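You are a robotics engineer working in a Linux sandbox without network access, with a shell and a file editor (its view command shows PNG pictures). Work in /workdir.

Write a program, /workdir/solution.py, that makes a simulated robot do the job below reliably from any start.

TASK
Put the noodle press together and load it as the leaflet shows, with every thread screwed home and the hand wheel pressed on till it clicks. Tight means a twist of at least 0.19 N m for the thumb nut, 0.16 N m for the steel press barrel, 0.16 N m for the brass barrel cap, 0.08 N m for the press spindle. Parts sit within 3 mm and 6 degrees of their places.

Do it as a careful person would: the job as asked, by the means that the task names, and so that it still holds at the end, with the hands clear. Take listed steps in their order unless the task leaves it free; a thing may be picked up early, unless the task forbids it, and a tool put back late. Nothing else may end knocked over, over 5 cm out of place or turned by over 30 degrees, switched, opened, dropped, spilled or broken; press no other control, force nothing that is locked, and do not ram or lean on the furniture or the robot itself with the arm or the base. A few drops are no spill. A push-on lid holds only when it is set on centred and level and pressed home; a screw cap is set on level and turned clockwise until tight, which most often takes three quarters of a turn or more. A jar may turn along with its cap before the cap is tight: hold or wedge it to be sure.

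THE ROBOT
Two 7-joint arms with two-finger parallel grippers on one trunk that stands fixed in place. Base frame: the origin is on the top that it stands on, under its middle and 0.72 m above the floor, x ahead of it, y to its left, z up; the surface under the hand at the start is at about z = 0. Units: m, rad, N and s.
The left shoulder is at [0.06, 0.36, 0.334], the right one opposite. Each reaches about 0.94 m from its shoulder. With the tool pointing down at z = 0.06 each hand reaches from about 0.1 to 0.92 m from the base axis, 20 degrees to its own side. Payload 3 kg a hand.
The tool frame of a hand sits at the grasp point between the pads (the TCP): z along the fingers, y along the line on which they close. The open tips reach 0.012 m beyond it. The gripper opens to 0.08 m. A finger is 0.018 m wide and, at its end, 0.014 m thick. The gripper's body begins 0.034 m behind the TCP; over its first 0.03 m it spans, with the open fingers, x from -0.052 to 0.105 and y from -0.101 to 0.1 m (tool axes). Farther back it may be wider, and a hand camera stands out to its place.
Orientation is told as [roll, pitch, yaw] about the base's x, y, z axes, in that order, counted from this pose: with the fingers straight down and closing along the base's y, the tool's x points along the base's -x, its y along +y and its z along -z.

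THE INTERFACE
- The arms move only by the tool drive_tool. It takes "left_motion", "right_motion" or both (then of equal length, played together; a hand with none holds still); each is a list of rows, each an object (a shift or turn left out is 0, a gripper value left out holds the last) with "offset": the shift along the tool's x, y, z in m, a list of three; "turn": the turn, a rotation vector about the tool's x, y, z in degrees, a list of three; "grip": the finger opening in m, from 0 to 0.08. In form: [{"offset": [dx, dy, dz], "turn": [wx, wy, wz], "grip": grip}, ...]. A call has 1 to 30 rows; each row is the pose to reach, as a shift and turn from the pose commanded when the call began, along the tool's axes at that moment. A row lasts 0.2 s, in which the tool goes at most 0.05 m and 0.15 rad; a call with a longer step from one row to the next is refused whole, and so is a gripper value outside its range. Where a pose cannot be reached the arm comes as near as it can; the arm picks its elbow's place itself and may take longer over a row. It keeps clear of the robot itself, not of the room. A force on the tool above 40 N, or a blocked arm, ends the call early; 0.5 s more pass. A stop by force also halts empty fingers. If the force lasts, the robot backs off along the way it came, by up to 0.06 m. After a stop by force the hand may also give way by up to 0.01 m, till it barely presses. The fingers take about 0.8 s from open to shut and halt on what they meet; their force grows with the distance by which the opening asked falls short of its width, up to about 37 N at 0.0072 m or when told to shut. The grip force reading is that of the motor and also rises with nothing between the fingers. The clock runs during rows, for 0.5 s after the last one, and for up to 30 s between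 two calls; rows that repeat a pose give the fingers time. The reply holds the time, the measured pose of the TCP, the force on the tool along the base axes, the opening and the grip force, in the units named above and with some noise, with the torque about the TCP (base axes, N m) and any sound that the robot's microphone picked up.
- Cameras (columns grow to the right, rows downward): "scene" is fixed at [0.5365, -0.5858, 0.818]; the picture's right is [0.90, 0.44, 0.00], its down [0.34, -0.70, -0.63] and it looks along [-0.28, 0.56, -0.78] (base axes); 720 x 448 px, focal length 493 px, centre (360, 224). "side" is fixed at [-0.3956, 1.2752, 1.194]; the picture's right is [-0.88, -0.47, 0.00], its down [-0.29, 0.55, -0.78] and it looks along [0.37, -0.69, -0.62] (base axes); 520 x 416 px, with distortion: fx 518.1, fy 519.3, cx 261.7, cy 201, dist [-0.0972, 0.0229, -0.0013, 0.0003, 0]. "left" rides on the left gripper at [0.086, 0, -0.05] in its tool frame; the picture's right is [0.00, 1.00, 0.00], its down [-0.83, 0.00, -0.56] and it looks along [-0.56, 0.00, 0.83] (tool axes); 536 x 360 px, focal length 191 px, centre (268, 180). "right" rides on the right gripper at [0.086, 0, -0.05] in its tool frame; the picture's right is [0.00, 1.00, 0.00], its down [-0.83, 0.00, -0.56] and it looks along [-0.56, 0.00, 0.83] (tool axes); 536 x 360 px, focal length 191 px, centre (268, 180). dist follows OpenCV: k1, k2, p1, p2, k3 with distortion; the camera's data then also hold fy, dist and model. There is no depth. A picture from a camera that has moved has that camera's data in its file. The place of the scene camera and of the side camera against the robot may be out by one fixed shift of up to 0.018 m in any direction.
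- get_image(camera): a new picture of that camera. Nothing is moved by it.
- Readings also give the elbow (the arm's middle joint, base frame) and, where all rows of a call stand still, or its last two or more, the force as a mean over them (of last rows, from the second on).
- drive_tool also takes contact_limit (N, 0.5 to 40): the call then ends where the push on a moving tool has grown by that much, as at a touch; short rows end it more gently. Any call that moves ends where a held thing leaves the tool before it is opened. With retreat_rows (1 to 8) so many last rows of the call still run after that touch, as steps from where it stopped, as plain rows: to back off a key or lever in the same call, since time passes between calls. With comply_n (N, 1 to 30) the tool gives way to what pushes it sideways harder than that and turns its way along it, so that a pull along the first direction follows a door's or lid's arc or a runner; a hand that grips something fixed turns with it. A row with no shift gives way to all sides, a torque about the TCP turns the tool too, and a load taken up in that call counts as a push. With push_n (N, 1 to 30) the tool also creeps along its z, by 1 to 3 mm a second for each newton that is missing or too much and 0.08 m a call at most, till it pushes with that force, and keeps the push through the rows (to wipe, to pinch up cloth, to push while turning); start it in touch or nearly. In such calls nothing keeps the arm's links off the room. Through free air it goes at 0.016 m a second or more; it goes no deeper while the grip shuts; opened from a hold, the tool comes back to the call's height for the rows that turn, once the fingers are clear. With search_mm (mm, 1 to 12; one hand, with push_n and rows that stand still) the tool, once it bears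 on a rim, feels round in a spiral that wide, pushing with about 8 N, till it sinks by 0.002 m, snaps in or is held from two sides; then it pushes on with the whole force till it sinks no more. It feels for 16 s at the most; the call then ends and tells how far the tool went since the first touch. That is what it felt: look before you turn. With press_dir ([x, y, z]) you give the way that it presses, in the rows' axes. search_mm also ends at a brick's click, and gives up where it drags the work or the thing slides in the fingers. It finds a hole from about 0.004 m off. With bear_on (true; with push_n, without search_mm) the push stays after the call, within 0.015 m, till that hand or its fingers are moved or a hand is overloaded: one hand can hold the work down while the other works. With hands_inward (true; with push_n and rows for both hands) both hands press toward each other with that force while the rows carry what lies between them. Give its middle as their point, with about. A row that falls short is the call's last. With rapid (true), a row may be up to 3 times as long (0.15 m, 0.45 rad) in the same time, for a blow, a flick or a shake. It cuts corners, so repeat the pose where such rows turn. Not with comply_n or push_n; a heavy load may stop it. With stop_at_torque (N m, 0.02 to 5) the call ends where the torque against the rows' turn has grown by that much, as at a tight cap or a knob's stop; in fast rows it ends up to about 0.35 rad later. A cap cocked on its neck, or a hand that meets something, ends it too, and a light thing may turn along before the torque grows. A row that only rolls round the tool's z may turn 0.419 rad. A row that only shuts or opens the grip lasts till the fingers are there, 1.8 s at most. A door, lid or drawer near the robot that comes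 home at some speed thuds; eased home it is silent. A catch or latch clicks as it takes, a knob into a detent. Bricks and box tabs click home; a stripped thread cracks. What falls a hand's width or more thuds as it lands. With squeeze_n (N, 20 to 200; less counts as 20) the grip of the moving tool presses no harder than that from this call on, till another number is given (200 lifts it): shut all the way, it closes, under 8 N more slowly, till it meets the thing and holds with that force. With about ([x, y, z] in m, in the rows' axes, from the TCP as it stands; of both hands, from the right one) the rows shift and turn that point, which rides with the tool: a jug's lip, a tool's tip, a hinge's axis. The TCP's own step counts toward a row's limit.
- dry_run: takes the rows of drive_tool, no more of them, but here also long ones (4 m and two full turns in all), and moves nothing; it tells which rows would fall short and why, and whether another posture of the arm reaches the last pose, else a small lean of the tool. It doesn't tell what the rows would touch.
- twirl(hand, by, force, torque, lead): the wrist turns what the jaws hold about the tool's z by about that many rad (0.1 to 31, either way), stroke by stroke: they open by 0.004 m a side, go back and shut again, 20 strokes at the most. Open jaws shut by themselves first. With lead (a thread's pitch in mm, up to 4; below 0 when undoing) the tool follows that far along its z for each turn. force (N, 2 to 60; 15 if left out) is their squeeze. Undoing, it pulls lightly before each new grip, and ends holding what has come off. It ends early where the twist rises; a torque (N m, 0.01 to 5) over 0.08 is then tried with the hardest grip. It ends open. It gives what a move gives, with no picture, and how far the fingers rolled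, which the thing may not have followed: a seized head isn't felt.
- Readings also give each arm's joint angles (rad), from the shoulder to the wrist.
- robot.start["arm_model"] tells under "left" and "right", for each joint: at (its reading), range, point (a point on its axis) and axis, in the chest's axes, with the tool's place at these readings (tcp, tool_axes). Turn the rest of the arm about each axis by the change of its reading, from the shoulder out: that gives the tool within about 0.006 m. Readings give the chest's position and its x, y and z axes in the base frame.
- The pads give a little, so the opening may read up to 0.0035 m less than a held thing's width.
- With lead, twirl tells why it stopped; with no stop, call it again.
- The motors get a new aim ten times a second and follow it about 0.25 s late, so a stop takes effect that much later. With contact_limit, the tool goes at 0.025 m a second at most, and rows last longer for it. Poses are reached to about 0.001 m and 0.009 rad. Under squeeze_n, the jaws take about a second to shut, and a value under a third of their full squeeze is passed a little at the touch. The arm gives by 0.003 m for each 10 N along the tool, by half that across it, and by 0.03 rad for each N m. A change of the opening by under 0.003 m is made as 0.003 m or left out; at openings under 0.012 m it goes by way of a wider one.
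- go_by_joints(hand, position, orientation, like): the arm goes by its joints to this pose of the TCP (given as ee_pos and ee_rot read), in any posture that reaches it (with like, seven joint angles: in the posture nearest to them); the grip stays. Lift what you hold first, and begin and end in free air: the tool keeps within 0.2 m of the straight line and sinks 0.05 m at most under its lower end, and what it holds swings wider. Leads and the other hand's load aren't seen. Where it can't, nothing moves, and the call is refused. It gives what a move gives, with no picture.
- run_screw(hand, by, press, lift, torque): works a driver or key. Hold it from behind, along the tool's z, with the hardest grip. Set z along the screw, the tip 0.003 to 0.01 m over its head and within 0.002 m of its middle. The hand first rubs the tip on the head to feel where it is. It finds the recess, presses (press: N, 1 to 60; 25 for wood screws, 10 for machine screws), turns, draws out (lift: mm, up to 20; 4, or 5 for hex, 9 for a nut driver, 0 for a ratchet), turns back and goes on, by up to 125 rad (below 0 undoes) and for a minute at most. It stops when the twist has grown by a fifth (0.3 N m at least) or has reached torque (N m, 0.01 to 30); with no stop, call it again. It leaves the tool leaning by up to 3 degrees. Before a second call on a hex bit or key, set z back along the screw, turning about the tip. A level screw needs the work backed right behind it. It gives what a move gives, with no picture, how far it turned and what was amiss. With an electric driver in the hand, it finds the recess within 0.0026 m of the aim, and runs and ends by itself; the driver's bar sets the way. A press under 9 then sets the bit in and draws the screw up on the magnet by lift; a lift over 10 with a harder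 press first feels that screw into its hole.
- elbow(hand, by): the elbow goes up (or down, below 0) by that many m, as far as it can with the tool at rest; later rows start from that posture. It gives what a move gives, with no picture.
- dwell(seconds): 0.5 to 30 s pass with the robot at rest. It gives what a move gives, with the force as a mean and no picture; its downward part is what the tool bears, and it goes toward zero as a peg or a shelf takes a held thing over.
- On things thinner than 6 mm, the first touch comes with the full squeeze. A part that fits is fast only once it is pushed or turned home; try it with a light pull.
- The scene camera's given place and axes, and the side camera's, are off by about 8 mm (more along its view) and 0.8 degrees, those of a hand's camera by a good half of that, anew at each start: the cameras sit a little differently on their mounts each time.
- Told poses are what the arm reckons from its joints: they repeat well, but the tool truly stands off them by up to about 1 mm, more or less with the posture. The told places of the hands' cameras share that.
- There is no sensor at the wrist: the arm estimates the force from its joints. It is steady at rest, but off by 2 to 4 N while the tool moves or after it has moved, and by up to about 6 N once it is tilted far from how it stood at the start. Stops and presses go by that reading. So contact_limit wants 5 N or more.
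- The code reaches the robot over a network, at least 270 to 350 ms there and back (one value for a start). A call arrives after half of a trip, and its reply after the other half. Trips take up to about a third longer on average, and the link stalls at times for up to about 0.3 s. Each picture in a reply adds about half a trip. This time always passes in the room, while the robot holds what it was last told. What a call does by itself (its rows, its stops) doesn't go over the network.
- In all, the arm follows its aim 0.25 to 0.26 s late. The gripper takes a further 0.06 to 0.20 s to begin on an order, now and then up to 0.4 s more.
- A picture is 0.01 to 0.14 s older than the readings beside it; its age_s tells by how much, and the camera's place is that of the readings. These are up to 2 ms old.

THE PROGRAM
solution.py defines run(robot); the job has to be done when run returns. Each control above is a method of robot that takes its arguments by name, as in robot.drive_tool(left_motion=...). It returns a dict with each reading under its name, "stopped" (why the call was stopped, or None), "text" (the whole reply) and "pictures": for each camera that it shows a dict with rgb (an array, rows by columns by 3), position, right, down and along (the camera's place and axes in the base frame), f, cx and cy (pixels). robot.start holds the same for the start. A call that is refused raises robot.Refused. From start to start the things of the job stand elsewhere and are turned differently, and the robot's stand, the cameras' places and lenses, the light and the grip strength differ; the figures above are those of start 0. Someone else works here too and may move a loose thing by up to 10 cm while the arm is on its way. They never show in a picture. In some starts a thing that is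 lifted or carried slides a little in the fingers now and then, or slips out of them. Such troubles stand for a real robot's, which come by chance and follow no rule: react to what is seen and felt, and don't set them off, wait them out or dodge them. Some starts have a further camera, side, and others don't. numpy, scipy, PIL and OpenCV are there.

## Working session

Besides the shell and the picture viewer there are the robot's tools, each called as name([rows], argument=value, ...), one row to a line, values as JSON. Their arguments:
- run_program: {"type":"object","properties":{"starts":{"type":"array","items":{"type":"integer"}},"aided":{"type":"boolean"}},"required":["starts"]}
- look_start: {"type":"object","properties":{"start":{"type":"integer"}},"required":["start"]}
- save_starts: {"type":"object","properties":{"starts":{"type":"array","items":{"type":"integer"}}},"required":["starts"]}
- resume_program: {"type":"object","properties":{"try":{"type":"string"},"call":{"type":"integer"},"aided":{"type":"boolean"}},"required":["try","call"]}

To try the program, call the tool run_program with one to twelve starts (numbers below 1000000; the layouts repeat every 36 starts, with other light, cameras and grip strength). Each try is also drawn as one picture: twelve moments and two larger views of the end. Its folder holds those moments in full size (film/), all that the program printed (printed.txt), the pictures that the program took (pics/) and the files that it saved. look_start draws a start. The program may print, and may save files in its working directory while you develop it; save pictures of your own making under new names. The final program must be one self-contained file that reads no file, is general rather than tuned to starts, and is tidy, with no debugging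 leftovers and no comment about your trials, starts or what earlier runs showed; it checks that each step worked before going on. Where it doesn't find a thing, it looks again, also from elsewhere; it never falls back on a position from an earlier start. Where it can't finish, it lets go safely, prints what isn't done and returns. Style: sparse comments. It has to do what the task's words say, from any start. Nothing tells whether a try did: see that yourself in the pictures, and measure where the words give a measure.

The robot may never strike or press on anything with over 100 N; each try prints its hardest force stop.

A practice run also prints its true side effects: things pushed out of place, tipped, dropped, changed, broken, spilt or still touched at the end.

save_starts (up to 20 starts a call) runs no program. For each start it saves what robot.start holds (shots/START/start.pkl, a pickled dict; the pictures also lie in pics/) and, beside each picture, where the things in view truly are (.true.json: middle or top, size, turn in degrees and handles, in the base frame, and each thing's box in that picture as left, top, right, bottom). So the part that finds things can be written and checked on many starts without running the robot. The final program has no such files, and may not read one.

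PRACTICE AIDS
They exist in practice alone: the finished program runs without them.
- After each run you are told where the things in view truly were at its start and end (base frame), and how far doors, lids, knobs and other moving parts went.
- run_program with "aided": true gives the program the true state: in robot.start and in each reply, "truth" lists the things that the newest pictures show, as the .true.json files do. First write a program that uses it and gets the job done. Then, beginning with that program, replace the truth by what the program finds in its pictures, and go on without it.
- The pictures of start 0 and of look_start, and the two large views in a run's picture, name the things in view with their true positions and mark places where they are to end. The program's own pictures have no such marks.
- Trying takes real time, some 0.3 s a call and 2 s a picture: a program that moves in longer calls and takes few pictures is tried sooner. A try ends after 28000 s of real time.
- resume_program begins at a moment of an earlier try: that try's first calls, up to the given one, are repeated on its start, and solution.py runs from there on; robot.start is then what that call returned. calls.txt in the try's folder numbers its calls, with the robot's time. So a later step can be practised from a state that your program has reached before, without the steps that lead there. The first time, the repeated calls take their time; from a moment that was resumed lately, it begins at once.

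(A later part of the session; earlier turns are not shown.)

run_program(starts=[0,1,4,21,26,30], aided=true)

```text
start 0: the program ran to its end; ended at 1702 s after 795 calls; force stops 0; side effects: none; picture: runs/024_start0/film.png
truly, at the start (base frame, m): press leg middle [0.416, 0.234, 0.048], turned -91.0 degrees; press leg middle [0.415, 0.184, 0.048], turned -91.0 degrees; green catch dish middle [0.257, 0.207, 0.011], turned 97.0 degrees; blue press bridge middle [0.131, 0.044, 0.01], turned 65.0 degrees; pierced brass die middle [0.132, 0.192, 0.004], turned -177.0 degrees; red seal ring middle [0.177, -0.137, 0.004], turned 112.0 degrees; rice dough plug middle [0.09, -0.206, 0.017], turned -176.0 degrees; wooden piston middle [0.411, -0.071, 0.011], turned 120.0 degrees; thumb nut middle [0.377, 0.338, 0.008], turned -34.0 degrees; thumb nut middle [0.353, 0.281, 0.008], turned -72.0 degrees; steel press barrel middle [0.35, -0.34, 0.032], turned -34.0 degrees; brass barrel cap middle [0.285, -0.158, 0.013], turned 107.0 degrees; press spindle middle [0.221, 0.336, 0.011], turned -13.0 degrees; black hand wheel middle [0.41, -0.235, 0.009], turned -149.0 degrees; leaflet middle [0.61, 0.027, 0.121], turned -87.0 degrees; pan support middle [0.357, 0.463, 0.048], turned 0.0 degrees
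truly, at the end (base frame, m): press leg middle [0.315, 0.118, 0.053], turned -93.0 degrees; press leg middle [0.315, -0.018, 0.053], turned -92.0 degrees; green catch dish middle [0.316, 0.05, 0.021], turned -143.0 degrees; blue press bridge middle [0.315, 0.049, 0.084], turned 90.0 degrees; red seal ring middle [0.315, 0.049, 0.096], turned 128.0 degrees; rice dough plug middle [0.316, 0.049, 0.109], turned -71.0 degrees; wooden piston middle [0.411, -0.071, 0.011], turned 120.0 degrees; thumb nut middle [0.315, 0.118, 0.091], turned -44.0 degrees; thumb nut middle [0.315, -0.018, 0.091], turned -122.0 degrees; steel press barrel middle [0.315, 0.049, 0.118], turned -62.0 degrees; brass barrel cap middle [0.285, -0.158, 0.013], turned 107.0 degrees; press spindle middle [0.221, 0.336, 0.011], turned -13.0 degrees; black hand wheel middle [0.41, -0.235, 0.009], turned -149.0 degrees; pan support middle [0.357, 0.551, 0.048], turned 0.0 degrees; burner frame middle [0.326, 0.72, 0.023], turned -90.0 degrees; pan support middle [0.357, 0.507, 0.048], turned 0.0 degrees
truly, parts that move: second left window handle turns from 0 (shut) to 90 (open) degrees: 0 at the start, 0 to 0 on the way, 0 at the end
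306 thumb nut: it was not where it had been
505 die: it is not in the fingers
709 dough: the fingers met something on their way down
726 dough: the left arm was held up on its way
728 dough: the left arm was held up on its way
730 dough: the left arm was held up on its way
793 dough: no hand can take it where it lies
793 dough: no hand can take it where it lies
793 dough: no hand can take it where it lies
793 dough: no hand can take it where it lies
793 dough: no hand can take it where it lies
795 not done: dough, piston, barrel cap, spindle, hand wheel
t 1702 cpu 103 rss 277

start 1: the program ran to its end; ended at 1537 s after 681 calls; force stops 0; side effects: none; picture: runs/024_start1/film.png
truly, at the start (base frame, m): press leg middle [0.433, 0.349, 0.048], turned -91.0 degrees; press leg middle [0.432, 0.299, 0.048], turned -91.0 degrees; green catch dish middle [0.211, 0.193, 0.011], turned 40.0 degrees; blue press bridge middle [0.428, 0.078, 0.01], turned -93.0 degrees; pierced brass die middle [0.234, -0.011, 0.004], turned 109.0 degrees; red seal ring middle [0.416, -0.268, 0.004], turned 22.0 degrees; rice dough plug middle [0.231, -0.214, 0.017], turned -44.0 degrees; wooden piston middle [0.17, 0.076, 0.011], turned -146.0 degrees; thumb nut middle [0.285, 0.328, 0.008], turned -116.0 degrees; thumb nut middle [0.368, 0.317, 0.008], turned -101.0 degrees; steel press barrel middle [0.148, -0.114, 0.032], turned 93.0 degrees; brass barrel cap middle [0.234, -0.133, 0.013], turned -11.0 degrees; press spindle middle [0.344, 0.248, 0.011], turned -55.0 degrees; black hand wheel middle [0.39, -0.071, 0.009], turned -171.0 degrees; leaflet middle [0.611, 0.03, 0.121], turned -86.0 degrees; pan support middle [0.357, 0.469, 0.048], turned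 0.0 degrees
truly, at the end (base frame, m): press leg middle [0.315, 0.168, 0.053], turned -93.0 degrees; press leg middle [0.315, 0.032, 0.053], turned -93.0 degrees; green catch dish middle [0.315, 0.101, 0.021], turned -124.0 degrees; blue press bridge middle [0.315, 0.099, 0.084], turned -89.0 degrees; pierced brass die middle [0.315, 0.1, 0.088], turned 124.0 degrees; red seal ring middle [0.315, 0.1, 0.096], turned 98.0 degrees; rice dough plug middle [0.315, 0.099, 0.109], turned -30.0 degrees; wooden piston middle [0.17, 0.076, 0.011], turned -146.0 degrees; thumb nut middle [0.315, 0.168, 0.091], turned -57.0 degrees; thumb nut middle [0.315, 0.032, 0.091], turned -55.0 degrees; steel press barrel middle [0.315, 0.099, 0.118], turned 171.0 degrees; brass barrel cap middle [0.234, -0.133, 0.013], turned -11.0 degrees; press spindle middle [0.344, 0.248, 0.011], turned -55.0 degrees; black hand wheel middle [0.39, -0.071, 0.009], turned -171.0 degrees; leaflet middle [0.459, -0.84, 0.121], turned -90.0 degrees; burner frame middle [0.326, 0.77, 0.023], turned -90.0 degrees
678 dough: no hand can take it where it lies
678 dough: no hand can take it where it lies
678 dough: no hand can take it where it lies
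678 dough: no hand can take it where it lies
678 dough: no hand can take it where it lies
678 dough: no hand can take it where it lies
678 dough: no hand can take it where it lies
678 dough: no hand can take it where it lies
678 dough: no hand can take it where it lies
681 not done: dough, piston, barrel cap, spindle, hand wheel
t 1537 cpu 141 rss 265

start 4: the program ran to its end; ended at 1591 s after 727 calls; force stops 0; side effects: none; picture: runs/024_start4/film.png
truly, at the start (base frame, m): press leg middle [0.421, 0.267, 0.048], turned -88.0 degrees; press leg middle [0.423, 0.217, 0.048], turned -88.0 degrees; green catch dish middle [0.161, 0.087, 0.011], turned -47.0 degrees; blue press bridge middle [0.426, 0.024, 0.01], turned 102.0 degrees; pierced brass die middle [0.084, -0.178, 0.004], turned -162.0 degrees; red seal ring middle [0.424, -0.397, 0.004], turned 25.0 degrees; rice dough plug middle [0.168, -0.075, 0.017], turned 168.0 degrees; wooden piston middle [0.316, -0.294, 0.011], turned -83.0 degrees; thumb nut middle [0.287, 0.207, 0.008], turned -164.0 degrees; thumb nut middle [0.29, 0.299, 0.008], turned -58.0 degrees; steel press barrel middle [0.368, -0.197, 0.032], turned 152.0 degrees; brass barrel cap middle [0.178, -0.184, 0.013], turned 101.0 degrees; press spindle middle [0.327, 0.136, 0.011], turned 164.0 degrees; black hand wheel middle [0.32, -0.36, 0.009], turned -171.0 degrees; leaflet middle [0.616, -0.041, 0.121], turned -89.0 degrees; pan support middle [0.357, 0.501, 0.048], turned 0.0 degrees
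truly, at the end (base frame, m): press leg middle [0.315, 0.068, 0.053], turned -93.0 degrees; press leg middle [0.315, -0.068, 0.053], turned -93.0 degrees; green catch dish middle [0.315, 0.0, 0.021], turned -30.0 degrees; blue press bridge middle [0.315, 0.0, 0.084], turned 91.0 degrees; pierced brass die middle [0.315, 0.0, 0.088], turned 93.0 degrees; red seal ring middle [0.316, 0.0, 0.096], turned 92.0 degrees; rice dough plug middle [0.315, -0.001, 0.109], turned -176.0 degrees; wooden piston middle [0.316, -0.294, 0.011], turned -83.0 degrees; thumb nut middle [0.315, -0.068, 0.091], turned -161.0 degrees; thumb nut middle [0.315, 0.068, 0.091], turned -73.0 degrees; steel press barrel middle [0.315, 0.0, 0.118], turned -144.0 degrees; brass barrel cap middle [0.178, -0.184, 0.013], turned 101.0 degrees; press spindle middle [0.327, 0.136, 0.011], turned 164.0 degrees; black hand wheel middle [0.32, -0.36, 0.009], turned -171.0 degrees; burner frame middle [0.326, 0.67, 0.023], turned -90.0 degrees; small dough ball middle [0.22, -0.725, 0.021], turned -20.0 degrees
truly, parts that move: second left window handle turns from 0 (shut) to 90 (open) degrees: 0 at the start, 0 to 0 on the way, 0 at the end
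543 seal ring: it was not where it had been
724 dough: no hand can take it where it lies
724 dough: no hand can take it where it lies
724 dough: no hand can take it where it lies
724 dough: no hand can take it where it lies
724 dough: no hand can take it where it lies
724 dough: no hand can take it where it lies
724 dough: no hand can take it where it lies
724 dough: no hand can take it where it lies
724 dough: no hand can take it where it lies
727 not done: dough, piston, barrel cap, spindle, hand wheel
t 1590 cpu 96 rss 279

start 21: the program ran to its end; ended at 1743 s after 815 calls; force stops 0; side effects: none; picture: runs/024_start21/film.png
truly, at the start (base frame, m): press leg middle [0.415, 0.25, 0.048], turned -90.0 degrees; press leg middle [0.415, 0.2, 0.048], turned -90.0 degrees; green catch dish middle [0.302, 0.159, 0.011], turned 171.0 degrees; blue press bridge middle [0.426, 0.02, 0.01], turned -109.0 degrees; pierced brass die middle [0.124, -0.031, 0.004], turned -164.0 degrees; red seal ring middle [0.2, -0.04, 0.004], turned -160.0 degrees; rice dough plug middle [0.367, -0.283, 0.017], turned 52.0 degrees; wooden piston middle [0.197, 0.088, 0.011], turned -55.0 degrees; thumb nut middle [0.31, 0.244, 0.008], turned -32.0 degrees; thumb nut middle [0.135, 0.05, 0.008], turned 157.0 degrees; steel press barrel middle [0.314, -0.364, 0.032], turned 7.0 degrees; brass barrel cap middle [0.267, -0.242, 0.013], turned 81.0 degrees; press spindle middle [0.51, 0.307, 0.011], turned 151.0 degrees; black hand wheel middle [0.446, -0.296, 0.009], turned -79.0 degrees; leaflet middle [0.627, 0.023, 0.121], turned -90.0 degrees; pan support middle [0.357, 0.413, 0.048], turned 0.0 degrees
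truly, at the end (base frame, m): press leg middle [0.315, 0.068, 0.053], turned -93.0 degrees; press leg middle [0.315, -0.068, 0.053], turned 178.0 degrees; green catch dish middle [0.315, -0.001, 0.021], turned 156.0 degrees; blue press bridge middle [0.315, -0.001, 0.084], turned -90.0 degrees; pierced brass die middle [0.315, 0.0, 0.088], turned -134.0 degrees; red seal ring middle [0.314, 0.0, 0.096], turned -159.0 degrees; rice dough plug middle [0.315, 0.0, 0.109], turned 22.0 degrees; wooden piston middle [0.197, 0.088, 0.011], turned -55.0 degrees; thumb nut middle [0.315, 0.068, 0.091], turned -62.0 degrees; thumb nut middle [0.315, -0.068, 0.091], turned -171.0 degrees; steel press barrel middle [0.315, -0.001, 0.118], turned -50.0 degrees; brass barrel cap middle [0.267, -0.242, 0.013], turned 81.0 degrees; press spindle middle [0.51, 0.307, 0.011], turned 151.0 degrees; black hand wheel middle [0.446, -0.296, 0.009], turned -79.0 degrees; burner frame middle [0.326, 0.67, 0.023], turned -90.0 degrees; pan support middle [0.357, 0.501, 0.048], turned 0.0 degrees
213 leg: it is not in the fingers
290 bridge: it is not in the fingers
594 seal ring: it is not in the fingers
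638 seal ring: it was not where it had been
812 dough: no hand can take it where it lies
812 dough: no hand can take it where it lies
812 dough: no hand can take it where it lies
812 dough: no hand can take it where it lies
812 dough: no hand can take it where it lies
812 dough: no hand can take it where it lies
812 dough: no hand can take it where it lies
812 dough: no hand can take it where it lies
812 dough: no hand can take it where it lies
815 not done: dough, piston, barrel cap, spindle, hand wheel
t 1742 cpu 112 rss 280

start 26: the program ran to its end; ended at 1691 s after 762 calls; force stops 0; side effects: none; picture: runs/024_start26/film.png
truly, at the start (base frame, m): press leg middle [0.416, 0.283, 0.048], turned -67.0 degrees; press leg middle [0.435, 0.237, 0.048], turned -67.0 degrees; green catch dish middle [0.309, 0.22, 0.011], turned -79.0 degrees; blue press bridge middle [0.423, -0.006, 0.01], turned -88.0 degrees; pierced brass die middle [0.384, -0.158, 0.004], turned 15.0 degrees; red seal ring middle [0.19, 0.081, 0.004], turned 164.0 degrees; rice dough plug middle [0.451, -0.197, 0.017], turned -82.0 degrees; wooden piston middle [0.458, -0.264, 0.011], turned -178.0 degrees; thumb nut middle [0.077, 0.132, 0.008], turned -19.0 degrees; thumb nut middle [0.206, -0.047, 0.008], turned -78.0 degrees; steel press barrel middle [0.372, -0.34, 0.032], turned 89.0 degrees; brass barrel cap middle [0.297, -0.211, 0.013], turned 159.0 degrees; press spindle middle [0.243, -0.131, 0.011], turned -25.0 degrees; black hand wheel middle [0.257, -0.367, 0.009], turned -166.0 degrees; leaflet middle [0.626, -0.142, 0.121], turned -91.0 degrees; leg rack middle [0.435, 0.237, 0.011], turned -67.0 degrees
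truly, at the end (base frame, m): press leg middle [0.315, 0.068, 0.053], turned -93.0 degrees; press leg middle [0.315, -0.068, 0.053], turned -93.0 degrees; green catch dish middle [0.315, 0.0, 0.021], turned -64.0 degrees; blue press bridge middle [0.314, -0.001, 0.084], turned -90.0 degrees; pierced brass die middle [0.315, 0.0, 0.088], turned 29.0 degrees; red seal ring middle [0.314, 0.0, 0.096], turned 116.0 degrees; rice dough plug middle [0.315, 0.0, 0.109], turned -69.0 degrees; wooden piston middle [0.458, -0.264, 0.011], turned -178.0 degrees; thumb nut middle [0.315, 0.068, 0.091], turned 178.0 degrees; thumb nut middle [0.315, -0.068, 0.091], turned -46.0 degrees; steel press barrel middle [0.314, -0.001, 0.118], turned 63.0 degrees; brass barrel cap middle [0.297, -0.211, 0.013], turned 159.0 degrees; press spindle middle [0.243, -0.131, 0.011], turned -25.0 degrees; black hand wheel middle [0.257, -0.367, 0.009], turned -166.0 degrees; burner frame middle [0.326, 0.67, 0.023], turned -90.0 degrees; small dough ball middle [0.22, -0.725, 0.021], turned -20.0 degrees
587 dough: it is not in the fingers
671 dough: it is not in the fingers
710 dough: it is not in the fingers
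760 dough: no hand can take it where it lies
760 dough: no hand can take it where it lies
760 dough: no hand can take it where it lies
760 dough: no hand can take it where it lies
760 dough: no hand can take it where it lies
760 dough: no hand can take it where it lies
762 not done: dough, piston, barrel cap, spindle, hand wheel
t 1691 cpu 111 rss 269

start 30: the program ran to its end; ended at 1280 s after 599 calls; force stops 0; side effects: none; picture: runs/024_start30/film.png
truly, at the start (base frame, m): press leg middle [0.436, 0.239, 0.048], turned -93.0 degrees; press leg middle [0.434, 0.189, 0.048], turned -93.0 degrees; green catch dish middle [0.285, 0.203, 0.011], turned -113.0 degrees; blue press bridge middle [0.434, -0.02, 0.01], turned -93.0 degrees; pierced brass die middle [0.247, -0.179, 0.004], turned 73.0 degrees; red seal ring middle [0.262, -0.257, 0.004], turned 56.0 degrees; rice dough plug middle [0.434, -0.252, 0.017], turned 81.0 degrees; wooden piston middle [0.189, -0.063, 0.011], turned 109.0 degrees; thumb nut middle [0.17, 0.089, 0.008], turned 127.0 degrees; thumb nut middle [0.252, 0.3, 0.008], turned -121.0 degrees; steel press barrel middle [0.333, -0.334, 0.032], turned 86.0 degrees; brass barrel cap middle [0.327, -0.133, 0.013], turned 5.0 degrees; press spindle middle [0.478, 0.347, 0.011], turned -138.0 degrees; black hand wheel middle [0.125, -0.179, 0.009], turned 162.0 degrees; leaflet middle [0.608, -0.021, 0.121], turned -89.0 degrees; pan support middle [0.357, 0.457, 0.048], turned 0.0 degrees
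truly, at the end (base frame, m): press leg middle [0.315, 0.068, 0.053], turned -93.0 degrees; press leg middle [0.315, -0.068, 0.053], turned -92.0 degrees; green catch dish middle [0.315, 0.0, 0.021], turned -128.0 degrees; blue press bridge middle [0.314, 0.0, 0.084], turned -90.0 degrees; pierced brass die middle [0.315, 0.0, 0.088], turned 119.0 degrees; red seal ring middle [0.258, -0.052, 0.012], turned -143.0 degrees; rice dough plug middle [0.434, -0.252, 0.017], turned 81.0 degrees; wooden piston middle [0.189, -0.063, 0.011], turned 109.0 degrees; thumb nut middle [0.315, -0.068, 0.091], turned 110.0 degrees; thumb nut middle [0.315, 0.068, 0.091], turned -126.0 degrees; steel press barrel middle [0.333, -0.334, 0.032], turned 86.0 degrees; brass barrel cap middle [0.327, -0.133, 0.013], turned 5.0 degrees; press spindle middle [0.478, 0.347, 0.011], turned -138.0 degrees; black hand wheel middle [0.125, -0.179, 0.009], turned 162.0 degrees; burner frame middle [0.326, 0.67, 0.023], turned -90.0 degrees; small dough ball middle [0.22, -0.725, 0.021], turned -20.0 degrees
459 die: the left arm was held up on its way
473 die: it is not in the fingers
554 seal ring: it is not in the fingers
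594 seal ring: no hand can take it where it lies
594 seal ring: no hand can take it where it lies
594 seal ring: no hand can take it where it lies
594 seal ring: no hand can take it where it lies
594 seal ring: no hand can take it where it lies
594 seal ring: no hand can take it where it lies
594 seal ring: no hand can take it where it lies
594 seal ring: no hand can take it where it lies
597 the left arm was held up on its way
599 not done: seal ring, barrel, dough, piston, barrel cap, spindle, hand wheel
t 1280 cpu 101 rss 291
```

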